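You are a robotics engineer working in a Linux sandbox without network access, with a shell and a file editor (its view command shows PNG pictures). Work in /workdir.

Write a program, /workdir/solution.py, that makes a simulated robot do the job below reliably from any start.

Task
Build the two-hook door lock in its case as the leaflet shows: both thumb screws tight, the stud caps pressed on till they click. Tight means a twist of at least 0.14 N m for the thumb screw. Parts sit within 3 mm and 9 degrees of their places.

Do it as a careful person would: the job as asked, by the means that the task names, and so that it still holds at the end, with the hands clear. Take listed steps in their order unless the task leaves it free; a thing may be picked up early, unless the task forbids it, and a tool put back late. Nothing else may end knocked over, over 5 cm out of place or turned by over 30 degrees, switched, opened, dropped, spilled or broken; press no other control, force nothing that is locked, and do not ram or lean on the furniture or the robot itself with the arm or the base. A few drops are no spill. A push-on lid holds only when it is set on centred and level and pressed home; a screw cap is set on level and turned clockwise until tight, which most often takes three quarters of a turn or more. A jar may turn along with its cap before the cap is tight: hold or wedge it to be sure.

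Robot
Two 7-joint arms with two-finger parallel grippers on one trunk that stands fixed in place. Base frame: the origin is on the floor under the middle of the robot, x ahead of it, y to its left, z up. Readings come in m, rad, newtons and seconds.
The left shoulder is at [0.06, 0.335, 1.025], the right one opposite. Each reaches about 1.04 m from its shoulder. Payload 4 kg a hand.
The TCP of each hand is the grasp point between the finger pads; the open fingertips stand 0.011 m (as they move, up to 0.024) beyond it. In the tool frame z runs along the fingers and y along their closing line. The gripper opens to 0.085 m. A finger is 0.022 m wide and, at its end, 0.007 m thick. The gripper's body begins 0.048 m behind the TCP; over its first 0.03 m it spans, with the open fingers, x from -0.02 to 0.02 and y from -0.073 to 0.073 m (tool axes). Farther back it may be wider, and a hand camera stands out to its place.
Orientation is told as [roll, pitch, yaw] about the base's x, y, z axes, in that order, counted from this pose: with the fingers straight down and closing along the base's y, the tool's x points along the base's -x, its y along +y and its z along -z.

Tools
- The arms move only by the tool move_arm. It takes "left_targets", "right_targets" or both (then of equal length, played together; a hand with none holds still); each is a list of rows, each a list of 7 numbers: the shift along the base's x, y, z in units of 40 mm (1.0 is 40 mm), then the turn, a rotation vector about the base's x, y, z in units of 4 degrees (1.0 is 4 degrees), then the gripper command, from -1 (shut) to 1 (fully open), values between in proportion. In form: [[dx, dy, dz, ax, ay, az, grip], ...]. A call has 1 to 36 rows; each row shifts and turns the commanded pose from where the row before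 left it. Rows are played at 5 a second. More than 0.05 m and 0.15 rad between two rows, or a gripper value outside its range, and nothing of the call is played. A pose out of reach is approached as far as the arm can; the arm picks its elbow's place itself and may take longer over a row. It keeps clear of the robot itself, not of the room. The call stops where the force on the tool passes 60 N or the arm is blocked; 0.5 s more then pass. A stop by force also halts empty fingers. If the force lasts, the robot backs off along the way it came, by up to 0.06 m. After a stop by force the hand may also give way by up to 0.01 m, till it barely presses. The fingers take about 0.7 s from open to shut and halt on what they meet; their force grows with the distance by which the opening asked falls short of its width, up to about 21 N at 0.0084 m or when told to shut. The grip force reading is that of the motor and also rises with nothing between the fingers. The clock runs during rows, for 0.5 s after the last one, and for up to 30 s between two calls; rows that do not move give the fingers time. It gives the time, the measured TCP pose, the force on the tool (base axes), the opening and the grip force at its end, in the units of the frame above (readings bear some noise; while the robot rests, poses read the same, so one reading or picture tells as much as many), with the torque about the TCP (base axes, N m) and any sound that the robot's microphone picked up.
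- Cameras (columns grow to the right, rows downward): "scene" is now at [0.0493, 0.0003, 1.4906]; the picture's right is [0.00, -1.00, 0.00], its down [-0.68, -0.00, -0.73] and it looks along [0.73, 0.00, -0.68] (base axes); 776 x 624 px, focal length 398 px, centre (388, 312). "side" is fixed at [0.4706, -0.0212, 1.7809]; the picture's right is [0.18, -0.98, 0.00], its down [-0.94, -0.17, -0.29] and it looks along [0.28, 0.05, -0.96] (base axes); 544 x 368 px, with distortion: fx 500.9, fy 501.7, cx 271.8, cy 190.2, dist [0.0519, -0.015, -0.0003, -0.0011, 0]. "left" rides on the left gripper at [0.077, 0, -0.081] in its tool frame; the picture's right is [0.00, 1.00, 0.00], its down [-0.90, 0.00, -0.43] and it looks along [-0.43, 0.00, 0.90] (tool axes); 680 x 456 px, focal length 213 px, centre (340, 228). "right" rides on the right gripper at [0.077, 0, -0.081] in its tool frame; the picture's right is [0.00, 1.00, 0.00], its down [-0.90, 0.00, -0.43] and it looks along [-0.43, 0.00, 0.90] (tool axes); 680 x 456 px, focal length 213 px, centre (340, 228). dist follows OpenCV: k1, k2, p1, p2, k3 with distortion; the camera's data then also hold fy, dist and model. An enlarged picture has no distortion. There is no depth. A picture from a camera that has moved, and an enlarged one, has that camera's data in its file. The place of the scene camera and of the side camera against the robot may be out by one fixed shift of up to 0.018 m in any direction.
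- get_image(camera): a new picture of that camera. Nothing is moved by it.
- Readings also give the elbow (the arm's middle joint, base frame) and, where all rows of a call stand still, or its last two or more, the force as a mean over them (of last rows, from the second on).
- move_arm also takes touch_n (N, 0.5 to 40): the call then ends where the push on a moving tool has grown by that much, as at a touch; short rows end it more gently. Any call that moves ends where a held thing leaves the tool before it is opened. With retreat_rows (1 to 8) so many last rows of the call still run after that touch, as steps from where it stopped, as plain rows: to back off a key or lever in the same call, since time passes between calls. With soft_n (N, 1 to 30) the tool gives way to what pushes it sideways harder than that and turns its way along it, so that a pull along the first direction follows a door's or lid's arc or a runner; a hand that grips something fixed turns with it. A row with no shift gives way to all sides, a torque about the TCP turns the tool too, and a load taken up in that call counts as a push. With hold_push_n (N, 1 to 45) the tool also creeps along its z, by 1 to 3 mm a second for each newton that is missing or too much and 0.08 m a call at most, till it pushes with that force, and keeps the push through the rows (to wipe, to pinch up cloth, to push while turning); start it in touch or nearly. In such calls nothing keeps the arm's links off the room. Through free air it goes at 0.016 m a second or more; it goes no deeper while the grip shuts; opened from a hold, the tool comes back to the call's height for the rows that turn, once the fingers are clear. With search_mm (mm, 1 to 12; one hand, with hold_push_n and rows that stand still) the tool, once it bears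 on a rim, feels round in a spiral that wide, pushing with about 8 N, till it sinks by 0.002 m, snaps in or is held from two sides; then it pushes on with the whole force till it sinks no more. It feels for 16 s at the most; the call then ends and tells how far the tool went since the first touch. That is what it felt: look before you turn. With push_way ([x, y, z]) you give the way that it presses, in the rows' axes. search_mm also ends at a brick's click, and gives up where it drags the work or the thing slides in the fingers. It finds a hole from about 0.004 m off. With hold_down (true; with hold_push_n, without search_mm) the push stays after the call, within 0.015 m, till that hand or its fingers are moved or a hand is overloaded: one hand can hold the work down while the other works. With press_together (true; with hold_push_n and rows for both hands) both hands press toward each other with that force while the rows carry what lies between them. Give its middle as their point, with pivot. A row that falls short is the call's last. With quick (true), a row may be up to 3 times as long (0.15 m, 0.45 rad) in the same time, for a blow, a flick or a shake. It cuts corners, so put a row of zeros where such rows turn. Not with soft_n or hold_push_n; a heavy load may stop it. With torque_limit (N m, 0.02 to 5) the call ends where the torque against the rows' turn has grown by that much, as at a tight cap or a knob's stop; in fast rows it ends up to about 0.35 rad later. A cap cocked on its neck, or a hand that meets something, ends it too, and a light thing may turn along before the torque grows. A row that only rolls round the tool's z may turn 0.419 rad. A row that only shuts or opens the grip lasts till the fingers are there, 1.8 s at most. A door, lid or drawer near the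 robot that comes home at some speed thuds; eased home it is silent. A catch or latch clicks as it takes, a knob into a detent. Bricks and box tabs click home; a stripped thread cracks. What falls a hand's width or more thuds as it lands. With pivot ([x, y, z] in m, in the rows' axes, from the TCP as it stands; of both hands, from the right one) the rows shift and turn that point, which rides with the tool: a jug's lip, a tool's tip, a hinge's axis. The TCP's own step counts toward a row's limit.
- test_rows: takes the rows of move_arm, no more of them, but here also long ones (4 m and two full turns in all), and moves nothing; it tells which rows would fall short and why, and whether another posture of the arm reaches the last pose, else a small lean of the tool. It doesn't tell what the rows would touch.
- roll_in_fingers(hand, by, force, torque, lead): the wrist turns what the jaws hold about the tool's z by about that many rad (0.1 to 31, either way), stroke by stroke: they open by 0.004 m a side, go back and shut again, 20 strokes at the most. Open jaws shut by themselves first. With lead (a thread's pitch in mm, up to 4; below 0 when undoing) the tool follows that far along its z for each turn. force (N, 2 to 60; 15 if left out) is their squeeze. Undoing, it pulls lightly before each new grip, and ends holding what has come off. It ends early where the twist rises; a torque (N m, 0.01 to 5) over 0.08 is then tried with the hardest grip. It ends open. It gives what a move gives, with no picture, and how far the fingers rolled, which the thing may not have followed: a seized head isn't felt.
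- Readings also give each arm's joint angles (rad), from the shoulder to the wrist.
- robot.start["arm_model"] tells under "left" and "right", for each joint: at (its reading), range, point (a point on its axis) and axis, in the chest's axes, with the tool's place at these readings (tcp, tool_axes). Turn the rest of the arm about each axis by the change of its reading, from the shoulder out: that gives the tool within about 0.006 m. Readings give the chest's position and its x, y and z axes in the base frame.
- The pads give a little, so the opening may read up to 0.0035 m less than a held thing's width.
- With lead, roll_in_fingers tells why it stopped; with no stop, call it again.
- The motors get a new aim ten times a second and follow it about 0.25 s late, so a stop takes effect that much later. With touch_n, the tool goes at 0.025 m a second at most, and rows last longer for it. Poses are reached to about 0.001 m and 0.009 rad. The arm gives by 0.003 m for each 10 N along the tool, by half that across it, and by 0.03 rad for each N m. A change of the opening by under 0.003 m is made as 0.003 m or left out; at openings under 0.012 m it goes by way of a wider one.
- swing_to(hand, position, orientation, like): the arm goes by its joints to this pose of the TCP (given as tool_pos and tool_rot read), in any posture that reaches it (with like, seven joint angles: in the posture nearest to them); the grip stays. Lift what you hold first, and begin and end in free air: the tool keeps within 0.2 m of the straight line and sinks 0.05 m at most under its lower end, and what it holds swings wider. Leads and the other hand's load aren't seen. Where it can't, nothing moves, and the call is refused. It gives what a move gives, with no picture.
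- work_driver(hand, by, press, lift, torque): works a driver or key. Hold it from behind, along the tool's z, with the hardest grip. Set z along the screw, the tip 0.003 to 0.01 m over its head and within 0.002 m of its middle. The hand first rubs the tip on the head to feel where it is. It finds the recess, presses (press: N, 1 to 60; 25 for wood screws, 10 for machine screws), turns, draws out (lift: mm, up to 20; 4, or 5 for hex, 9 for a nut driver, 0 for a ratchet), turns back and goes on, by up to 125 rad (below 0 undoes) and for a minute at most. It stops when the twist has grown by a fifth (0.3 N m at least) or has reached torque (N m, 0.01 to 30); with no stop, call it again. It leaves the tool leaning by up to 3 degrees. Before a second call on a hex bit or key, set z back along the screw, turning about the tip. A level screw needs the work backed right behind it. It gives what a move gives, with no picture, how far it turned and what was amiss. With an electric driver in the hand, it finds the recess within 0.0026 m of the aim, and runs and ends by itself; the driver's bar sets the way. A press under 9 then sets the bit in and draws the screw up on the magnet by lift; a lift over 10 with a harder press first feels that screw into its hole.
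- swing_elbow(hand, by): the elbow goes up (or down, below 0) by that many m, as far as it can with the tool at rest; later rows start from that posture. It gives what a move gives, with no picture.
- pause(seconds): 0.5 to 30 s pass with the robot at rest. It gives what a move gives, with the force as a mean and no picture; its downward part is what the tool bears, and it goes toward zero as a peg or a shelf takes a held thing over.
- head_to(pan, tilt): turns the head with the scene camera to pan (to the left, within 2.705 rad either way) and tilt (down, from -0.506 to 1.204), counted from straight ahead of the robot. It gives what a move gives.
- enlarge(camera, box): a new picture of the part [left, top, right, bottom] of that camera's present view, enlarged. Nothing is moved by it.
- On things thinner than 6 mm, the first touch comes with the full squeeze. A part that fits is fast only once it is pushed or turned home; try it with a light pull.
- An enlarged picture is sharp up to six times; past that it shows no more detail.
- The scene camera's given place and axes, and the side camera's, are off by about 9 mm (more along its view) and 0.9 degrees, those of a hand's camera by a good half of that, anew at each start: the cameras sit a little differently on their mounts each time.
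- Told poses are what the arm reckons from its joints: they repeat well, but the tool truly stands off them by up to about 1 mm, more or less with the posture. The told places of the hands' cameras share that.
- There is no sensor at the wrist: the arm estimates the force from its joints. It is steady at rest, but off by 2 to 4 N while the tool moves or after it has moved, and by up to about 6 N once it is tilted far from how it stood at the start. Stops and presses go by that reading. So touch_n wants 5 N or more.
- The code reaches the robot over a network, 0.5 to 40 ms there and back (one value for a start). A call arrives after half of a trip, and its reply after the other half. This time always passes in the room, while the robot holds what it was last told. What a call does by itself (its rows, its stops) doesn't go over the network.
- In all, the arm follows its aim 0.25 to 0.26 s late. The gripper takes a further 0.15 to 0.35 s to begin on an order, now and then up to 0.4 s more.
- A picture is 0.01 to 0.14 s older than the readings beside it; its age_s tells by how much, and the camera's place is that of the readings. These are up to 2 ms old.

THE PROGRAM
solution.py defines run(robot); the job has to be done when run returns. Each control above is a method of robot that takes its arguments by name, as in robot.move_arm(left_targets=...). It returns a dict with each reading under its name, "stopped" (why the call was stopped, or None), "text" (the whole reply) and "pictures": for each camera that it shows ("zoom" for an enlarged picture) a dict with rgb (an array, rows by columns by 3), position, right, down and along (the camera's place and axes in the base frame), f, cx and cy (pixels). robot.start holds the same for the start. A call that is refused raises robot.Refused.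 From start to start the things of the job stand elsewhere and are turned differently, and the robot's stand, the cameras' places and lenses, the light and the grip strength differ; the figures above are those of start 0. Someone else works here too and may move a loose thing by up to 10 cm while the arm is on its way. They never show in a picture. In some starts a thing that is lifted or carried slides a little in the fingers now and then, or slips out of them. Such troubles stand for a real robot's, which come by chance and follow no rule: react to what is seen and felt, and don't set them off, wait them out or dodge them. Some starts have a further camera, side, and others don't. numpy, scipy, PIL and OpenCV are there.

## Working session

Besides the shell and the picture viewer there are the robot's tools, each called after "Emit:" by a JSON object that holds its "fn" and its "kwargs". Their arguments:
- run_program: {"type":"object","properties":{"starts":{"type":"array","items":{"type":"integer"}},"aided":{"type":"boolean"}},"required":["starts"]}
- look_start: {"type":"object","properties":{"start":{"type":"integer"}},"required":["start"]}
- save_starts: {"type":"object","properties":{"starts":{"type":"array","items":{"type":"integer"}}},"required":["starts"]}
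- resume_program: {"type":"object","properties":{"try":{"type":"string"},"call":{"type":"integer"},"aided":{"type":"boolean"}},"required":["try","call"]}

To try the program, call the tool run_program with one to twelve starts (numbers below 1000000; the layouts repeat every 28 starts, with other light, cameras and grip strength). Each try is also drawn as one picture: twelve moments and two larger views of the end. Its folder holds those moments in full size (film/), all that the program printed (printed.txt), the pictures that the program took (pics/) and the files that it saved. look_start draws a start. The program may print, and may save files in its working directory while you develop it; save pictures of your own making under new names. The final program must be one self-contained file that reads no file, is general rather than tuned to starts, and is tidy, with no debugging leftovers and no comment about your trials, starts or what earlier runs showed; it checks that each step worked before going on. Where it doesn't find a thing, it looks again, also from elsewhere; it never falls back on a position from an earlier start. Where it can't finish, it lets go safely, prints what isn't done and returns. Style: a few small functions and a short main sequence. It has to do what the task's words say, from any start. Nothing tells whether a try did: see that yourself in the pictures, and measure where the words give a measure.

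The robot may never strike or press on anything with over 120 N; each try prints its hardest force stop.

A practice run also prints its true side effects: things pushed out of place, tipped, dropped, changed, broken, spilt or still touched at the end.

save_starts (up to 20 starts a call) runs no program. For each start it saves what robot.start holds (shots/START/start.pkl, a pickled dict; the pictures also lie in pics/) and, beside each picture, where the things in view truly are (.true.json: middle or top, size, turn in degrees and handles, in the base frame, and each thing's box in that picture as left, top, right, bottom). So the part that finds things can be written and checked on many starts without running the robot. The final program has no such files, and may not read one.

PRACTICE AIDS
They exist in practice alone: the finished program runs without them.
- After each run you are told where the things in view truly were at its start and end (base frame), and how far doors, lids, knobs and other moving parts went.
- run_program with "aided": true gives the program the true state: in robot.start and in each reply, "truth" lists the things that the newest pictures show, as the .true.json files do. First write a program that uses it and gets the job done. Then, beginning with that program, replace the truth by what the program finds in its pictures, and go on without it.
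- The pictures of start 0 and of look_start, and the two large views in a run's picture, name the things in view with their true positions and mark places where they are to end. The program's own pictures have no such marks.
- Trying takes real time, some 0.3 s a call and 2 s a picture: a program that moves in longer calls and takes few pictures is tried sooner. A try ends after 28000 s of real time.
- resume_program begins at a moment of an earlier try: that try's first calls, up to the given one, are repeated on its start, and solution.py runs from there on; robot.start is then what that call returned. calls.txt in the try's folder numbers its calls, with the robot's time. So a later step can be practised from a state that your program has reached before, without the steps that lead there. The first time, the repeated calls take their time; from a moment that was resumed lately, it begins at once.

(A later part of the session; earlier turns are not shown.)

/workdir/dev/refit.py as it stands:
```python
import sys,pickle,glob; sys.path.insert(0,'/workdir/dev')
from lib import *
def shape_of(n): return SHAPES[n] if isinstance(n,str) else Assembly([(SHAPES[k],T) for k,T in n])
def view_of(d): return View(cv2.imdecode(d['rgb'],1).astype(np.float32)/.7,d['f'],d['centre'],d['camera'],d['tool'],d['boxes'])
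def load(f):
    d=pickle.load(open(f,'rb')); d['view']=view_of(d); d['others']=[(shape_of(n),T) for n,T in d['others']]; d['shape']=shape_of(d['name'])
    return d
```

```bash
cd /workdir && cat src/00_head.py src/22_kinds.py src/25_gripper.py src/40_hand.py
```

```text
"""Builds the two-hook door lock. Lengths are in mm and angles in degrees unless a name says otherwise."""
import itertools
from dataclasses import dataclass
from functools import cache, cached_property

import cv2
import numpy as np
from numpy.lib.stride_tricks import sliding_window_view
from numpy.linalg import inv, norm
from scipy import ndimage
from scipy.optimize import linear_sum_assignment
from scipy.spatial.distance import cdist
from scipy.spatial.transform import Rotation

VOXEL = 0.5
LOWER, UPPER = 0, -1
X, Y, Z = np.eye(3)
# ---------------------------------------------------------------- the kinds of parts, and the leaflet's steps

@dataclass(frozen=True)
class Grip:
    """Two opposite faces of a part: their distance, the bearing of the line between them (None for a round part),
    and their extent along the pads and in height. The pads' middle may be set off by shift to either side.
    All of that is told for the part as it stands, but for a roll about its y."""
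    width: float
    across: float
    span: tuple
    heights: tuple
    shift: float = 6.0
    centre: tuple = (0, 0)
    cost: float = 0.0
    roll: float = 0.0


@dataclass(eq=False)
class Kind:
    """How many there are, their colour, the least turn that leaves one the same, how high over its seat one enters,
    its grips, its directions that may point down after a fall, and how far over its seat the fingers may have to stop."""
    name: str
    count: int
    tone: str
    period: int
    entry: float = 0.0
    grips: tuple = ()
    falls: tuple = ()
    drop: float = 0.0

    @cached_property
    def shape(self):
        return SHAPES[self.name]

    def grounded(self, rot):
        """Its pose, so turned, on the plane z = 0."""
        return pose((0, 0, -(self.shape.edges[:, 0] @ rot[2]).min()), rot=rot)

    @cached_property
    def rests(self):
        """The poses in which it can lie, the upright one first."""
        return [self.grounded(righting(-unit(np.array(down, float)))) for down in (-Z, *self.falls)]

    def leans(self, rest):
        """The poses in which it may be let go to come down into a rest: tipped towards each rest that is less upright."""
        leans = [rest]
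        for up in (rest[:3, :3] @ other[2, :3] for other in self.rests if other[2, 2] < rest[2, 2] - 0.01):
            tipped = [self.grounded(turn(by * unit(np.cross(up, Z))) @ rest[:3, :3]) for by in range(90)]
            rise = np.diff([apply(T, self.shape.centroid)[2] for T in tipped])
            balance = 5 + np.argmax(rise[5:] < 0)
            leans += [tipped[balance - 17]] if balance > 22 else []
        return leans

    def settled(self, T):
        """Where it comes to lie on the table when it is let go at T."""
        up = max((T[:3, :3] @ rest[2, :3] for rest in self.rests), key=lambda up: up[2])
        pivot = min(apply(T, self.shape.edges[:, 0]), key=lambda point: point[2])
        return pose((*pivot[:2], TABLE), rot=righting(up)) @ pose(-pivot) @ T

    def yaws(self, rest, step):
        """The yaws that give it different looks in a rest."""
        return np.arange(0, self.period if abs(rest[2, 2]) > 0.999 else 360, step)


ROUND = 30
CRANK_PIN = Grip(5, None, (-1, 1), (9, 15), 7, (0, 17), 7)
KINDS = {kind.name: kind for kind in (
    Kind("case", 1, "grey", 360, 0, (Grip(62, 90, (-19, 19), (0, 3)),)),
    Kind("plunger", 1, "brass", 360, 3,
         (Grip(12, 0, (-17, 17), (0, 11), 7, (0, 2)), Grip(42, 90, (-2, 2), (0, 11), cost=2)), (X,)),
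    Kind("detent", 1, "red", 180, 3, (Grip(16, 0, (-9, 9), (0, 13)), Grip(18, 90, (-8, 8), (0, 13))), (X, Y, Z)),
    Kind("guide", 2, "pale", 180, 18, (Grip(18, 0, (-4, 4), (0, 15), 9), Grip(8, 90, (-9, 9), (0, 15))), (X, Y)),
    Kind("hub", 1, "brass", 360, 6,
         (Grip(23.8, 0, (-2, 2), (0, 9)), Grip(34.8, 90, (-1, 1), (0, 9), 5, (0, 5.6), 1), CRANK_PIN),
         ((0, -0.28, 0.96),), 1.5),
    Kind("hook", 2, "grey", 360, 16.5,
         (Grip(22, 0, (-2, 2), (0, 9)), Grip(70, 93, (-2, 2), (0, 9), 5, (2, -12), 4), CRANK_PIN),
         ((0, -0.13, 0.99),), 2.5),
    Kind("bar", 1, "brass", 180, 8, (Grip(13, 90, (-40, 40), (0, 6), 8),)),
    Kind("faceplate", 1, "grey", 360, 26,
         (Grip(4, 90, (-22, 22), (0, 18), 7, (0, -18)), *(Grip(20, 0, (-10, 10), (0, 12), 8, (92 * s, -2), 15) for s in BOTH)),
         (-Y,)),
    Kind("cover", 1, "grey", 360, 8,
         (Grip(58, 90, (-40, 40), (0, 3), 8), *(Grip(6, None, (-1, 1), (3, 25), 0, (62 * s, 16), 8) for s in BOTH)),
         drop=2.0),
    Kind("screw", 2, "brass", ROUND, 8, (Grip(19.8, None, (-1, 1), (12, 21)),), (X, Z, (0.84, 0, -0.54))),
    Kind("backplate", 1, "pale", 360, 25, (Grip(48, 90, (-40, 40), (0, 9), 12),)),
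    Kind("spindle", 1, "black", 90, 30, (Grip(8, 0, (-4, 4), (22, 41), 8), Grip(8, 90, (-4, 4), (22, 41), 8)), (X,)),
    Kind("lever", 1, "black", 360, 13, (Grip(19, 90, (-1, 1), (0, 15)), Grip(40.5, 0, (-1, 1), (0, 15), 5, (10.75, 0), 2)),
         ((0.16, -0.99, 0), (0.16, 0.99, 0), Z)),
    Kind("cylinder", 1, "brass", 180, 9, (Grip(17, None, (-1, 1), (2, 21)),), (X, Z)),
    Kind("handle", 1, "pale", 180, 16,
         (Grip(14, 90, (-29, 29), (30, 41), 10), *(Grip(12.3, 0, (-6, 6), (9, 25), 12, (40.5 * s, 0), 9) for s in BOTH)),
         ((0, 1, 0.06),)),
    Kind("cap", 2, "black", ROUND, 8, (Grip(14, None, (-1, 1), (0, 10)),), (X, Z)),
    Kind("rack", 1, "brass", 180), Kind("stand", 1, "brass", 180))}

# The parts in the leaflet's order, before and after the screws are tightened, each with its seat in the case's frame.
INSIDE = [("plunger", -29, -20, 3), ("detent", 29, -10.5, 3), ("guide", -32, 24, 3), ("guide", 32, 24, 3),
          ("hub", 0, -5, 3), ("hook", -58, -5, 3), ("hook", 58, -5, 3), ("bar", 0, 12, 12), ("faceplate", 0, -11, 3),
          ("cover", 0, 2, 21), ("screw", -96, 17, 16.2), ("screw", 96, 17, 16.2)]
OUTSIDE = [("backplate", 0, 5, 24), ("spindle", 0, -5, 3), ("lever", 0, -5, 33), ("cylinder", -32, -3, 24),
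           ("handle", 0, 18, 33), ("cap", -62, 18, 41), ("cap", 62, 18, 41)]
LEAFLET = INSIDE + OUTSIDE
TIGHT_SCREW_HEIGHT = 12.0
# What a part goes onto or into, where that is not the case.
MATES = {"screw": "cover", "backplate": "cover", "spindle": "hub", "lever": "spindle", "cylinder": "backplate",
         "handle": "cover", "cap": "cover"}


@dataclass(eq=False)
class Thing:
    """A part where it is in the base frame, its seat once it is in the lock, whether it may have had a fall,
    and whether that has left it on top of others."""
    kind: Kind
    pose: np.ndarray
    seat: np.ndarray = None
    fallen: bool = False
    perched: bool = False

    @property
    def body(self):
        return self.kind.shape, self.pose

    @property
    def middle(self):
        return apply(self.pose, self.kind.shape.middle)

    @property
    def corners(self):
        return apply(self.pose, self.kind.shape.corners)

    @property
    def skin(self):
        return apply(self.pose, self.kind.shape.skin)

    @property
    def upright(self):
        return self.pose[2, 2] > 0.98
# ---------------------------------------------------------------- the gripper, in its tool frame

FULLY_OPEN = 85.2
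PAD_WIDTH, PAD_LENGTH, PAD_THICKNESS = 22.0, 37.5, 7.3


def fingertip(opening):
    """How far the fingertips stand beyond the TCP."""
    return np.sqrt(57.49 ** 2 - (opening / 2 - 5.7) ** 2) - 33.08


def gripper_boxes(narrow, wide=None):
    """(low, high) corners of boxes round the hand while its opening goes from narrow to wide."""
    inner, outer, tip = narrow / 2, (narrow if wide is None else wide) / 2, fingertip(narrow)
    finger = np.array([[(-11, inner, tip - PAD_LENGTH), (11, outer + PAD_THICKNESS, tip)],
                       [(-11, inner, tip - 45), (11, outer + 13.3, tip - 6)],
                       [(-20, inner, -85), (20, outer + 32, tip - 37)]])
    body = [[(-22, -73, -85), (22, 73, -48)], [(-45, -60, -330), (45, 60, -78)], [(52, -24, -115), (104, 24, -52)],
            [(-62, -24, -155), (-35, 24, -95)], [(0, -48, -215), (100, 48, -150)]]
    return np.concatenate([finger, np.sort(finger * (1, -1, 1), axis=1), body])


def open_fingers_shape():
    """The open pads and the palm, on which a hand's camera is gauged."""
    tip = fingertip(FULLY_OPEN)
    pad = mirrored([(11, tip - PAD_LENGTH)] + [(6.28, tip - 4.72) + 4.72 * heading(a) for a in (0, 22.5, 45, 67.5, 90)])
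    palm = mirrored([(15.16, -55), (15.16, -49.27), (7.79, -49.27), (0, -51.34)])[:, ::-1]
    layers = [sorted((inner * s, outer * s)) for s in BOTH for inner, outer in ((42.76, 44.33), (44.33, 49.4))]
    return Shape(*(Solid(pad, *layer, along="y") for layer in layers), Solid(palm, 8.47, 11.47, along="x"))


OPEN_FINGERS = open_fingers_shape()
KNUCKLES = np.array([[(-15, 47, -50), (15, 62, -29)], [(-15, -62, -50), (15, -47, -29)], [(-15, 36, -60), (15, 62, -38)],
                     [(-15, -62, -60), (15, -36, -38)], [(-20, -25, -75), (12.5, 25, -54.5)]])
# ---------------------------------------------------------------- the hands

DOWN = np.diag([-1.0, 1.0, -1.0])
STILL = np.zeros(6)
PICTURE = np.array([680, 456])
ROW_UNITS = np.array([40, 40, 40, 4, 4, 4])
UPPER_ARM, FOREARM, WRIST, REACH = 421.0, 314.4, 309.5, 727.0
HOVER, APPROACH, RELEASE = 55.0, 7.0, 4.0
OWN_HALF_WIDTH = 425.0


class Trouble(Exception):
    """A step that did not work out."""


def tool_pose(x, y, z, yaw, pitch=0.0, roll=0.0):
    """The tool at a place, tipped from straight down about its own level axes and then yawed."""
    return pose((x, y, z), rot=turn((0, 0, yaw)) @ turn((roll, pitch, 0)) @ DOWN)


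def raised(T, by):
    return pose((0, 0, by)) @ T


def tip_height(tool, opening):
    """How high over the table the pads' lowest corner is."""
    x, y, z, height = tool[2]
    return height + z * fingertip(opening) - abs(x) * PAD_WIDTH / 2 - abs(y) * (opening / 2 + PAD_THICKNESS) - TABLE


def fit_mount(mount, pictures, shift):
    """The pose of a hand's camera in the tool's frame, about a shift from a guess, going by pictures of the open fingers."""
    here = np.eye(4)
    views = [View(p["rgb"].astype(np.float32), p["f"], (p["cx"] - 0.5, p["cy"] - 0.5), mount, here, KNUCKLES) for p in pictures]
    found = fit(OPEN_FINGERS, here, freedom(here, [shift] * 3, [0.6] * 3), views)
    return Fit(inv(found.pose) @ mount, found.support)


class Hand:
    """One arm with its gripper and camera. Its wrist and elbow keep within a bound on their side, clear of the room."""

    def __init__(self, robot, side, sign):
        self.robot, self.side, self.sign = robot, side, sign
        self.shoulder = 1000 * np.array(robot.start["chest position"]) + (60, 335 * sign, 0)
        self.home, self.bound = tool_pose(500, OWN_HALF_WIDTH * sign, 1000, 180), OWN_HALF_WIDTH
        self.asked, self.level, self.load, self.heard = FULLY_OPEN, 0.0, None, ""
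        self.read(robot.start)

    def read(self, reply):
        rot = Rotation.from_euler("xyz", reply[self.side + "_tool_rot"]).as_matrix() @ DOWN
        self.tool = raised(pose(1000 * np.array(reply[self.side + "_tool_pos"]), rot=rot), self.level)
        self.opening, self.joints = 1000 * reply[self.side + "_opening"], np.degrees(reply[self.side + "_joint angles"])
        self.elbow = 1000 * np.array(reply[self.side + "_elbow"])
        self.heard += str(reply.get("heard", ""))
        if self.load:
            self.load.thing.pose = self.tool @ self.load.held

    def call(self, control, **arguments):
        """Calls one of the robot's controls and takes in this hand's readings."""
        try:
            reply = getattr(self.robot, control)(**arguments)
        except self.robot.Refused as refusal:
            raise Trouble(f"{control} was refused: {refusal}") from refusal
        self.read(reply)
        if "left the tool" in (reply["stopped"] or ""):
            load, self.load, reply["stopped"] = self.load, None, None
            if load:
                raise Trouble(f"the {load.thing.kind.name} slipped out of the fingers")
        return reply

    def relevel(self, by):
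        """Corrects the heights that the arm tells."""
        self.level, self.tool = self.level + by, raised(self.tool, by)

    def stance(self, T):
        """The arguments of tool_pose for T, with the yaw in the span that this wrist can turn through."""
        lean = unit(T[:2, 2]) * arccos(-T[2, 2])
        tipping = np.array([lean[1], -lean[0], 0])
        yaw, outward = bearing(-(turn(-tipping) @ T[:3, 0])), bearing(T[:3, 3] - self.shoulder)
        roll, pitch, _ = turn((0, 0, -yaw)) @ tipping
        return np.r_[T[:3, 3], outward + self.sign * (self.sign * (yaw - outward) % 360), pitch, roll]

    def wrist_turn(self, T):
        return self.stance(T)[3] - bearing(T[:3, 3] - self.shoulder)

    def swing(self, place, wrist_turn):
        """Goes by its joints to a place, upright, where rows would drag the elbow out.

        With a load only the wrist turns; without, the elbow also comes back on top."""
        outward = bearing(place - self.shoulder)
        joints = np.array([-self.sign * outward, 45, 0, 70, 0, 65, 180 - self.sign * wrist_turn])
        if self.load:
            joints = np.r_[self.joints[:6], self.joints[6] - self.sign * (wrist_turn - self.wrist_turn(self.tool))]
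        reply = self.call("swing_to", hand=self.side, position=((place - (0, 0, self.level)) / 1000).tolist(),
                          orientation=[0, 0, float(np.radians(outward + wrist_turn))],
                          like=np.radians(joints.clip(-174, 174)).tolist())
        self.tuck_elbow()
        if reply["stopped"]:
            raise Trouble(f"the {self.side} arm was stopped")

    def tuck_elbow(self):
        """Brings an elbow that sticks out to the side back on top."""
        aside = np.cross(unit((apply(self.tool, (0, 0, -WRIST)) - self.shoulder) * (1, 1, 0)), self.elbow - self.shoulder)[2]
        if self.sign * aside > 25 and self.sign * self.elbow[1] > self.bound - 50:
            self.call("swing_elbow", hand=self.side, by=0.3)

    def strain(self, tools):
        """A cost for working at each of many poses, which is infinite where the arm can't."""
        along = tools[..., :3, 2]
        wrist = tools[..., :3, 3] - WRIST * along - self.shoulder
        span, outward = norm(wrist[..., :2], axis=-1), unit(wrist * (1, 1, 0))
        stretch = np.maximum(norm(wrist, axis=-1), np.hypot(span, wrist[..., 2] + HOVER))
        elbow = arccos((FOREARM ** 2 + stretch ** 2 - UPPER_ARM ** 2) / (2 * FOREARM * stretch))
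        slope = (np.arctan2(wrist[..., 2] + HOVER, span) - np.radians(elbow))[..., None]
        forearm, under = np.cos(slope) * outward + np.sin(slope) * Z, np.sin(slope) * outward - np.cos(slope) * Z
        bend = np.sum(forearm * along, -1)
        twist = arccos(-np.sum(unit(forearm - bend[..., None] * along) * tools[..., :3, 0], -1))
        out = self.sign * (wrist[..., 1] + self.shoulder[1])
        across, tilt = -np.minimum(out, self.sign * tools[..., 1, 3]), arccos(-along[..., 2])
        cost = (np.maximum(stretch - 705, 0) / 12 + np.maximum(35 - twist, 0) / 8 + tilt / 20 + (tilt / 42) ** 2 +
                np.maximum(across - 100, 0) / 60 + np.maximum(out + 60 - self.bound, 0) / 40)
        possible = ((stretch < REACH) & (span > 330) & (bend > -0.36) & (bend < 0.97) & (np.sum(under * along, -1) > -0.1) &
                    (twist > 20) & (across < 240) & (out < self.bound) & (tilt < 62))
        return np.where(possible, cost, np.inf)

    def within_reach(self, T):
        wrist = apply(T, (0, 0, -WRIST)) - self.shoulder
        beyond = norm(wrist[:2]) - np.sqrt((REACH + 2) ** 2 - wrist[2] ** 2)
        return pose((*(-max(beyond, 0) * unit(wrist[:2])), 0)) @ T

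    def steps(self, *goals, stride=38.0):
        """Short nudges that take the tool by way of the goals."""
        steps, here, start = [], self.tool, self.stance(self.tool)
        for end in map(self.stance, goals):
            count = int(np.ceil(max(norm((end - start)[:3]) / stride, norm((end - start)[3:]) / 7.5) - 0.01))
            for stance in np.linspace(start, end, count + 1)[1:]:
                there = self.within_reach(tool_pose(*stance))
                pieces = int(norm(offset(there, here)[:3]) / 48) + 1
                steps += [offset(there, here) / pieces] * pieces
                here, start = there, end
        return steps

    def play(self, steps, **options):
        """Plays nudges of the tool as rows, and tells whether they were stopped."""
        rows = [[*map(float, step / ROW_UNITS), 2 * self.asked / FULLY_OPEN - 1] for step in steps]
        return any(self.call("move_arm", **{self.side + "_targets": rows[k:k + 36]}, **options)["stopped"]
                   for k in range(0, len(rows), 36))

    def move(self, *goals, stride=38.0):
        """Goes through free air by way of the goals and comes to rest. Turns drag the elbow out, so it is watched."""
        for route in (goals, goals[-1:], goals[-1:]):
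            steps = np.array(self.steps(*route, stride=stride) + [STILL] * 2)
            turned = np.cumsum(norm(steps[:, 3:], axis=1))
            for stretch in np.split(steps, np.flatnonzero(np.diff(turned // 16)) + 1):
                stopped = self.play(stretch)
                if stopped or turned[-1] > 4:
                    self.tuck_elbow()
                if stopped:
                    raise Trouble(f"the {self.side} arm was stopped")
            if np.all(np.abs(offset(self.tool, self.within_reach(goals[-1]))) < 4):
                return
        raise Trouble(f"the {self.side} hand did not get to where it was sent")

    def feel(self, down, stride=2.0):
        """Goes slowly down by up to some way, and tells whether something was touched."""
        count = int(abs(down) / stride) + 1
        return self.play([np.r_[-Z * down / count, 0, 0, 0]] * count, touch_n=6.0)

    def press(self, force):
        self.play([STILL] * 5, hold_push_n=force, push_way=[0, 0, -1])

    def trim(self, goal, within):
        """Settles on a goal nearby. The arm ignores very short steps, so it makes those as a step out and one back."""
        least = np.array([2, 2, 2, 1.3, 1.3, 1.3])
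        for _ in range(5):
            miss = offset(goal, self.tool)
            wrong = np.abs(miss) > within
            if not wrong.any():
                return
            change = wrong * (miss - 0.4 * np.clip(miss, -0.7, 0.7))
            out = np.where(np.abs(change) < least, -np.sign(change) * least, 0)
            if self.play([out, change - out, STILL, STILL]):
                raise Trouble(f"the {self.side} hand was stopped")

    def open_to(self, opening):
        self.asked = float(np.clip(opening, 0, FULLY_OPEN))
        self.play([STILL] * 3)

    def let_go(self):
        """Opens a grip a little and lifts off the work."""
        self.load = None
        if not self.asked:
            self.open_to(self.opening + RELEASE + 0.5)
        clear = self.tool @ pose((0, 0, -20))
        self.move(clear, raised(clear, 25), stride=12)

    def picture(self, box=None):
        if box is None:
            return self.robot.get_image(camera=self.side)["pictures"][self.side]
        return self.robot.enlarge(camera=self.side, box=[int(v) for v in box])["pictures"]["zoom"]

    def box_round(self, points, margin):
        """The part of the picture that shows some points in the tool's frame, with a margin round them."""
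        local = apply(inv(self.mount), points)
        depth = np.maximum(local[:, 2:], 20)
        pixels, rim = self.f * local[:, :2] / depth + PICTURE / 2, self.f * margin / depth
        low, high = np.clip([(pixels - rim).min(0), (pixels + rim).max(0)], 0, PICTURE)
        size = PICTURE * np.clip(((high - low) / PICTURE).max(), 0.2, 1)
        corner = np.clip((low + high - size) / 2, 0, PICTURE - size)
        return np.round(np.r_[corner, corner + size])

    def gauge_camera(self):
        """Finds how the camera sits on the hand from where it shows the open fingers."""
        self.move(tool_pose(650, 300 * self.sign, 920, 270 * self.sign))
        whole = self.picture()
        self.f, self.tint = whole["f"], tint_of(whole["rgb"])
        axes = np.array([whole["right"], whole["down"], whole["along"]]).T
        told = inv(self.tool) @ pose(1000 * np.array(whole["position"]), rot=axes)
        self.mount = best_fit(fit_mount(told @ pose(along * Z), [whole], 4.5) for along in range(-24, 25, 6)).pose
        close = [self.picture(self.box_round(OPEN_FINGERS.solids[k].edges()[:, 0], 3)) for k in (0, 2, 4)]
        found = fit_mount(fit_mount(self.mount, [whole] + close, 1.5).pose, close, 1.0)
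        self.mount = found.pose
        if found.support < 0.35:
            raise Trouble(f"the {self.side} camera does not show its fingers")

    def view(self, boxes):
        """A view put together from rows of enlarged pictures."""
        pictures = [[self.picture(box) for box in row] for row in boxes]
        rgb = np.vstack([np.hstack([balanced(p["rgb"], self.tint) for p in row]) for row in pictures])
        first = pictures[0][0]
        return View(rgb, first["f"], (first["cx"] - 0.5, first["cy"] - 0.5), self.tool @ self.mount, self.tool,
                    gripper_boxes(self.opening)[:7])

    def overlook(self):
        return self.view([[(u, v, u + 255, v + 171) for u in (85, 340)] for v in (0, 171)])

    def look(self, points, margin=8.0):
        """An enlarged view of the points, with a margin round them."""
        return self.view([[self.box_round(apply(inv(self.tool), points), margin)]])
```

```bash
cd /workdir && cat dev/t_q3.py dev/t_q2.py tmp/dbg.py dev/exp5.py; cat dev/harness.py
```

```text
import sys; sys.path.insert(0,'/workdir/dev')
from t_q2 import *
def trial(b,t):
    t0=time.time(); r=as_it_lies(t); spots,extra=clear_spots(b.table,r.kind,r.kind.rests[0],b.taken(t),100); p=best_plan(b.hands,r,spots,extra,b.obstacles(t))
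    print(t.kind.name,len(r.kind.grips),len(holds_of(r.kind)),p and (p.hand.side,round(p.hold.grip.width,1),p.hold.grip.across,np.round(p.hold.grip.centre),p.opening,round(p.cost,1),p.hand.stance(r.pose@p.tool).round(),tip_height(r.pose@p.tool,p.opening).round(1),spots[p.goal][:2,3]),f'{time.time()-t0:.0f}s')
b=bench_of(pickle.load(open(sorted(glob.glob('runs/025_start25/ck*'))[-2],'rb'))); trial(b,named(b.things,'backplate')[0])
b=bench_of(pickle.load(open(sorted(glob.glob('runs/025_start23/s0*.pkl'))[2],'rb'))['state']); trial(b,named(b.things,'case')[0])
for f in ('runs/024_start6/q028.pkl','runs/024_start1/q040.pkl'):
    d=pickle.load(open(f,'rb')); b=bench_of(d['state']); t=Thing(KINDS[d['kind']],d['found'],perched=True,fallen=True); b.things.append(t); trial(b,t)
import sys; sys.path.insert(0,'/workdir/dev')
from refit import *
def bench_of(d):
    b=Bench.__new__(Bench); b.hands=[]; b.handled={}
    for x in d['hands']: h=Hand.__new__(Hand); h.__dict__.update(x); h.load=None; b.hands.append(h)
    b.things=[Thing(**dict(t,kind=KINDS[t['kind']])) for t in d['things']]
    b.table=Table.__new__(Table); b.table.__dict__.update(d['table']); b.__dict__.update(d['rest']); return b
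if __name__=='__main__':
  for f in sys.argv[1:]:
    d=pickle.load(open(f,'rb'))
    if d['found'] is None: continue
    b=bench_of(d['state']); t=Thing(KINDS[d['kind']],d['found'],perched=True,fallen=True); b.things.append(t)
    seat=next(pose(s) for n,*s in LEAFLET if n==t.kind.name); t0=time.time()
    spots,extra=b.stopovers(t,b.vacancies(t.kind)[0]); p=best_plan(b.hands,t,spots,extra,b.obstacles(t))
    print(f[5:],d['kind'],np.isfinite(extra).sum(),p and (p.hand.side,p.hold.grip.width,round(p.opening-p.hold.grip.width),round(p.cost,1),(t.pose@p.tool)[:3,2].round(2)),f'{time.time()-t0:.0f}s')
import sys; sys.path.insert(0,'/workdir/dev')
from t_q2 import *
b=bench_of(pickle.load(open(sorted(glob.glob('runs/025_start25/ck*'))[-2],'rb'))); t=named(b.things,'backplate')[0]; r=as_it_lies(t); h=b.hands[1]
pts=around(b.obstacles(t),r.pose)
for H in holds_of(r.kind):
    T=r.pose@H.tool; s=h.strain(T[None])[0]
    if np.isfinite(s): c=H.clearance(r.pose,pts,7,1.5); print(H.grip.across,round(H.grip.width),h.stance(T).round(),round(s,1),round(c,1),round(H.looseness(c),1),apply(T,(0,0,-WRIST)).round())
print({(H.grip.across,round(h.stance(r.pose@H.tool)[4])) for H in holds_of(r.kind) if H.grip.across in (135,140)})
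_L={n:[p for p in LEAFLET if p[0]==n] for n in KINDS}
def _p(s): return [(_L[w.strip('*2')][int('2' in w)],w.endswith('*')) for w in s.split()]
_PLANS={1:_p('plunger* detent* guide* guide2* hub* hook* bar*'),
        6:_p('plunger hub hook hook2* bar* faceplate* cover* screw*'),
        8:_p('cover* screw* screw2* backplate* cylinder* handle* cap* cap2*'),
        3:_p('hub* cover backplate spindle* lever* cylinder* handle cap*')}
_rng=np.random.default_rng(start_no()); _ARM=[False]
def _truth(h,name,tag):
    key={'handle':'pull handle','cap':'stud cap'}.get(name,name)
    T=h.robot.get_image(camera=h.side).get('truth') or []; T=T.get('things',T) if isinstance(T,dict) else T
    log('TRUTH',tag,[(np.round(np.array(t['centre'])*1e3,1).tolist(),t['yaw'],t['tilt']) for t in T if key in t['name'] and 'centre' in t])
_insert=insert
def insert(b,hand,seat):
    if not _ARM[0]: return _insert(b,hand,seat)
    _ARM[0]=False; load=hand.load; kind=load.thing.kind
    to=b.site@pose((_rng.uniform(-60,60),_rng.uniform(-12,12),58)); T=pose(to[:3,3],rot=turn((0,0,_rng.uniform(-25,25)))@(b.site@seat)[:3,:3])
    T=pose((*(to[:2,3]-apply(T,kind.shape.centroid)[:2]),0))@T; way=-np.sign((to[:3,3]-b.site[:3,3])@b.site[:3,0])*b.site[:3,0]
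    b.travel(hand,T@inv(load.held)); hand.load=None; hand.asked=min(85,hand.opening+22)
    hand.play([np.r_[way*10,0,0,0]]*4+[np.r_[0,0,20,0,0,0]]*2); load.thing.pose=hand.tool@load.held; _truth(hand,kind.name,'dropped')
    raise Trouble('staged drop')
_wrap(Bench,'search_near',None,lambda r,b,kind,spot,*a:_truth(b.hands[int(spot[1]<0)],kind.name,'searched'))
def run(robot):
    global TRIES; TRIES=4; t=_tm.time()
    r=_Robot(robot); b=Bench(r)
    try:
        persist(b,get_ready); persist(b,Bench.survey); persist(b,set_up_case)
        for part,drop in _PLANS[start_no()%28]:
            _ARM[0]=drop
            if _T[0]<1350:
                ok=persist(b,fit_part,*part); log('RESULT',part[0],ok)
                if not ok: b.free_hands(); KINDS[part[0]].count=sum(t.kind.name==part[0] for t in b.things)
    except Exception: log(traceback.format_exc())
    log('END real',round(_tm.time()-t),'cpu',round(_tm.process_time()))
import pickle as _pk, json as _js, glob as _gl, os as _os, time as _tm, sys, traceback
np.set_printoptions(suppress=True,linewidth=200,precision=2)
_N=[0]
def start_no(): return int(_os.getcwd().split('start')[-1].split('_')[0])
def overlay(v,items,tag,others=()):
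    im=v.rgb[:,:,::-1].clip(0,255).astype(np.uint8).copy()
    for shape,T in items:
        c=contour(shape,T,v,others,spacing=5,most=900)
        for u,o in zip(v.project(c.points),c.outline): cv2.circle(im,tuple(np.round(u*16).astype(int)),12,(255,0,255) if o else (255,200,0),-1,cv2.LINE_AA,4)
    cv2.putText(im,tag,(4,16),0,.55,(0,0,255),2); cv2.imwrite(f'o{_N[0]:03d}.jpg',im)
def sp(T): return f"{T[:3,3].round(1)} {turn_vector(T).round(1)}"
_LOG=open('log.txt','w'); _T=[0]; _CALLS=[0]; _B=[None]; _R=[None]
def log(*a): _flush(); print(f'{_T[0]:.0f}s c{_CALLS[0]} o{_N[0]}',*a,file=_LOG,flush=True)
class _Robot:
    def __init__(s,r): s._r=r; s.start=r.start; s.Refused=r.Refused
    def __getattr__(s,n):
        f=getattr(s._r,n)
        def g(**a):
            _flush(); _CALLS[0]+=1
            r=f(**a)
            if 'time_s' in r:
                _T[0]=r['time_s']; _R[0]=r
                if _B[0] and hasattr(_B[0],'hands') and -1e3*r['right_elbow'][1]>_B[0].hands[1].bound+10: log('  ELBOW',r['right_elbow'],_B[0].hands[1].bound)
            if n not in('enlarge','get_image'):
                extra=[l for l in r['text'].splitlines() if not l.startswith(('left_','right_','time_s','chest','head')) and 'joints allow' not in l and not l.startswith(('hardest press','stops so far')) and n!='swing_elbow' and 'changed by as much as was asked' not in l and not('touch_n' in a and 'touch' in l)]
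                if extra: log('  text:',n,' | '.join(extra)[:300])
            return r
        return g
def _name(shape): return [(_name(s),T) for s,T in shape.bodies] if isinstance(shape,Assembly) else [k for k,s in SHAPES.items() if s is shape][0]
def _dumpview(v): return dict(rgb=cv2.imencode('.jpg',(v.rgb*.7).clip(0,255).astype(np.uint8),[1,95])[1],f=v.f,centre=v.centre,camera=v.camera,tool=v.tool,boxes=v.boxes)
_fit=fit; _PEND=[]
def _flush():
    if not _PEND: return
    P=_PEND[:]; _PEND.clear(); who,shape,guess,spread,v,others,f=max(P,key=lambda p:p[-1].support if len(P)<14 else p[-1].evidence); _N[0]+=1
    name=_name(shape); short=name if isinstance(name,str) else 'lock'
    overlay(v,[(shape,f.pose)],f'{_N[0]} {who} {short} {f.support:.2f}',others)
    _pk.dump(dict(name=name,who=who,guess=guess,spread=spread,found=f.pose,others=[(_name(o),T) for o,T in others],**_dumpview(v)),open(f'f{_N[0]:03d}.pkl','wb'))
    show=P if len(P)<4 else [P[0],(who,shape,P[0][2],spread,v,others,f)]
    fr=v.tool[:3,:3].T if who=='locate_in_hand' else np.eye(3)
    log('   fit',who,short,' | '.join(f'{p[-1].support:.2f} {(offset(p[-1].pose,p[2]).reshape(2,3)@fr.T).ravel().round(1)}' for p in show))
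def fit(shape,guess,spread,views,others=()):
    f=_fit(shape,guess,spread,views,others); fr=sys._getframe(1)
    while fr.f_code.co_name.startswith('<') or fr.f_code.co_name in('near','best_fit'): fr=fr.f_back
    if shape is OPEN_FINGERS:
        if len(views)==3: log('   gauge',f'{f.support:.2f}')
    elif views[0].size[0]==680: _PEND.append((fr.f_code.co_name,shape,guess,spread,views[0],others,f))
    return f
def _wrap(owner,name,before=None,after=None):
    g=globals(); old=getattr(owner,name) if owner else g[name]
    def new(*a,**k):
        if before: before(*a,**k)
        r=old(*a,**k)
        if after: after(r,*a,**k)
        return r
    setattr(owner,name,new) if owner else g.__setitem__(name,new)
_GOAL=[None]
def _rel(h):
    o=offset(h.tool,_GOAL[0]).reshape(2,3); return (o@(_B[0].site[:3,:3] if _B[0].site is not None else np.eye(3))).ravel().round(1)
_wrap(Bench,'pick',lambda b,t,*a:log('PICK',t.kind.name,sp(t.pose)),lambda p,b,t,goals,e:log('  picked',p.hand.side,p.hold.grip.width,f'open {p.hand.opening:.1f} cost {p.cost:.1f} stance',p.hand.stance(p.hand.tool).round(),'goal',sp(goals[p.goal])))
_wrap(Bench,'reach_down',lambda b,h,g,*a:setattr(h,'lv0',h.level),lambda r,b,h,g,*a:log('   reach',r,f'level {h.lv0:.1f}->{h.level:.1f} gap {tip_height(g,h.opening):.1f} off',offset(h.tool,g).round(1)))
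_wrap(Bench,'set_down',lambda b,h,s:log('  SETDOWN',h.load.thing.kind.name,sp(s)))
_wrap(None,'press_home',lambda h,g:(_GOAL.__setitem__(0,g),log('   touch',h.load.thing.kind.name,_rel(h),f'level {h.level:.1f}')),lambda r,h,g:log('   pressed',r,_rel(h),_R[0][h.side+'_force']))
_wrap(None,'inspect',None,lambda r,b,h,t,s,**k:log('  VERIFY',t.kind.name,f'{r[0].support:.2f}',offset(inv(b.site)@r[0].pose,s).round(1),'level',offset(inv(b.site)@r[1],s)[[0,1,5]].round(1)))
def _rolled(r,h,control,**a):
    if control=='roll_in_fingers': log('   rolled',a['by'],a['torque'],h.tool[:3,3].round(1),r[h.side+'_moment'],r.get('truth') and 'T')
_wrap(Hand,'call',None,_rolled)
_SV=[0]
_wrap(Hand,'call',lambda h,c,**a:c=='swing_elbow' and log('   tuck',h.side,h.elbow.round()))
def _scanned(scans,b):
    _SV[0]+=1; _pk.dump(dict(views=[_dumpview(s.view) for s in scans],state=_state(b,0)),open(f's{_CALLS[0]:04d}.pkl','wb'))
_wrap(Bench,'scan_table',None,_scanned)
_wrap(None,'find_things',None,lambda r,s,w,k:log('SURVEY wanted',len(w) if len(w)>6 else [x.name for x in w],'found',len(r) if len(r)>6 else [(t.kind.name,sp(t.pose)) for t in r]))
_search=search
def search(kind,spot,views,things,guesses):
    t=_tm.process_time(); T,gain=_search(kind,spot,views,things,guesses); _flush(); _N[0]+=1
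    _pk.dump(dict(kind=kind.name,spot=spot,views=[_dumpview(v) for v in views],state=_state(_B[0],0),guesses=list(guesses),found=T),open(f'q{_N[0]:03d}.pkl','wb'))
    log('SEARCH',kind.name,spot.round(),f'gain {gain/kind.shape.radius:.1f}',T is not None and (apply(T,kind.shape.middle).round(1),T[2,:3].round(2),round(bearing(T[:,0]))),f'{_tm.process_time()-t:.0f}s')
    return T,gain
_wrap(Bench,'pull_out',lambda b,t:log('PULLOUT',t.kind.name,sp(t.pose)))
def _state(b,step):
    return dict(start=start_no(),time=_T[0],calls=_CALLS[0],step=step,hands=[{k:v for k,v in h.__dict__.items() if k not in('robot','load')} for h in b.hands],
        things=[dict(t.__dict__,kind=t.kind.name) for t in b.things],table=b.table.__dict__ if b.table else None,
        rest={k:v for k,v in b.__dict__.items() if k not in('hands','things','table','handled')})
def _restore(b,d):
    for h,x in zip(b.hands,d['hands']): h.__dict__.update(x)
    b.things=[Thing(**dict(t,kind=KINDS[t['kind']])) for t in d['things']]
    if d['table']: b.table=Table.__new__(Table); b.table.__dict__.update(d['table'])
    b.__dict__.update(d['rest']); _CALLS[0]=d['calls']; _T[0]=d['time']; _STEP[1]=d['step']
_STEP=[0,0]; _init=Bench.__init__
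def _init2(self,robot):
    t=robot.start['time_s']; _B[0]=self
    if 'left_tool_pos' not in robot.start or 'chest position' not in robot.start: robot.start.update(robot.pause(seconds=.5))
    _init(self,robot)
    if t==0: return
    for f in sorted(_gl.glob(f'/workdir/runs/*_start{start_no()}*/ck_*.pkl'))[::-1]:
        d=_pk.load(open(f,'rb'))
        if 'step' in d and abs(d['time']-t)<.6 and np.allclose([h['tool'][:2,3] for h in d['hands']],[1000*np.array(robot.start[s+'_tool_pos'][:2]) for s in('left','right')],atol=.5): _restore(self,d); log('resumed',f); return
    raise SystemExit('no checkpoint at %s'%t)
Bench.__init__=_init2
_persist=persist; _STOP=[999]
def persist(bench,step,*a):
    _STEP[0]+=1
    if _STEP[0]<_STEP[1]: return True
    if _STEP[0]>_STOP[0] and step is not withdraw: return False
    _pk.dump(_state(bench,_STEP[0]),open(f'ck_{_CALLS[0]:04d}.pkl','wb')); log('STEP',_STEP[0],step.__name__,*a[:1])
    return _persist(bench,step,*a)
_Trouble=Trouble.__init__
def _tr(self,*a): _Trouble(self,*a); log('TROUBLE',*a)
Trouble.__init__=_tr
_run=run
def run(robot):
    t=_tm.time()
    try: _run(_Robot(robot))
    except Exception: log(traceback.format_exc()); print('EXC',traceback.format_exc()[-300:])
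    log('END real',round(_tm.time()-t),'cpu',round(_tm.process_time()))
_wrap(Hand,'open_to',None,lambda r,h,o:o==0 and not h.load and log(f'   shut {h.opening:.1f}'))
```

```bash
cd /workdir && cat dev/refit.py | head -30; python tmp/dbg.py; cat src/20_parts.py | sed -n 1,102p | grep -n -i -A6 backplate
```

```text
import sys,pickle,glob; sys.path.insert(0,'/workdir/dev')
from lib import *
def shape_of(n): return SHAPES[n] if isinstance(n,str) else Assembly([(SHAPES[k],T) for k,T in n])
def view_of(d): return View(cv2.imdecode(d['rgb'],1).astype(np.float32)/.7,d['f'],d['centre'],d['camera'],d['tool'],d['boxes'])
def load(f):
    d=pickle.load(open(f,'rb')); d['view']=view_of(d); d['others']=[(shape_of(n),T) for n,T in d['others']]; d['shape']=shape_of(d['name'])
    return d
135 75 [ 868. -383.  758. -315.  -40.    0.] 4.3 24.3 inf [ 727. -524.  995.]
135 75 [ 869. -383.  760. -315.  -30.    0.] 3.8 0.0 1.9 [ 759. -492. 1028.]
135 75 [ 866. -386.  755. -315.  -40.    0.] 4.4 24.3 inf [ 725. -526.  992.]
135 75 [ 866. -385.  758. -315.  -30.    0.] 3.7 20.5 inf [ 757. -494. 1026.]
135 75 [ 866. -385.  758. -135.   30.    0.] 3.7 20.5 inf [ 757. -494. 1026.]
135 75 [ 866. -386.  755. -135.   40.    0.] 4.4 24.3 inf [ 725. -526.  992.]
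135 75 [ 869. -383.  760. -135.   30.    0.] 3.8 0.0 1.9 [ 759. -492. 1028.]
135 75 [ 868. -383.  758. -135.   40.    0.] 4.3 24.3 inf [ 727. -524.  995.]
{(140, 40), (135, -60), (135, 10), (140, 0), (135, -30), (140, -40), (135, 40), (140, 30), (135, 0), (140, -10), (140, 60), (135, -40), (140, -50), (135, 30), (140, 20), (135, -10), (140, -20), (135, 60), (140, 50), (135, -50), (140, -60), (135, 20), (140, 10), (135, -20), (140, -30), (135, 50)}
68:def backplate_shape():
69-    return Shape(block(-76, 76, -24, 24, 0, 9, r=9, top=(0.5, 0.5)), bore(6.5, 0, -10, 0, 9), bore(9, -32, -8, 0, 9),
70-                 bore(3.55, -62, 13, 0, 9), bore(3.55, 62, 13, 0, 9))
71-
72-
73-def handle_shape():
74-    arch = mirrored([(34, 41.8), (42, 38.2), (46, 30), (47, 0), (36.3, 0), (34, 25), (29.2, 29.6)])
--
90:    "cover": cover_shape(), "backplate": backplate_shape(), "handle": handle_shape(), "lever": lever_shape(),
91-    "plunger": Shape(Solid(mirrored([(2, -21), (5.9, -15), (5.7, 21)]), 0, 11)),
92-    "detent": Shape(block(-8, 8, -9, 9, 0, 13.2, top=BEVEL, foot=(0.5, 0.5)), bore(3.6, 0, 0, 13, 13.2)),
93-    "guide": Shape(block(-9, 9, -4, 4, 0, 15.8, top=(0.5, 0.5), foot=(0.5, 0.5))),
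94-    "bar": Shape(block(-70, 70, -6.5, 6.5, 0, 6, r=4.5, top=BEVEL), *(bore(3.35, x, 0, 0, 6) for x in (-58, 0, 58))),
95-    "screw": Shape(Solid(circle(9.9), 11.5, 22, top=(0.7, 0.7), foot=(0.7, 0.7)), Solid(circle(3), 0, 11.5, foot=(2, 1))),
96-    "spindle": Shape(block(-4, 4, -4, 4, 0, 43, top=(2, 1.5))),
```

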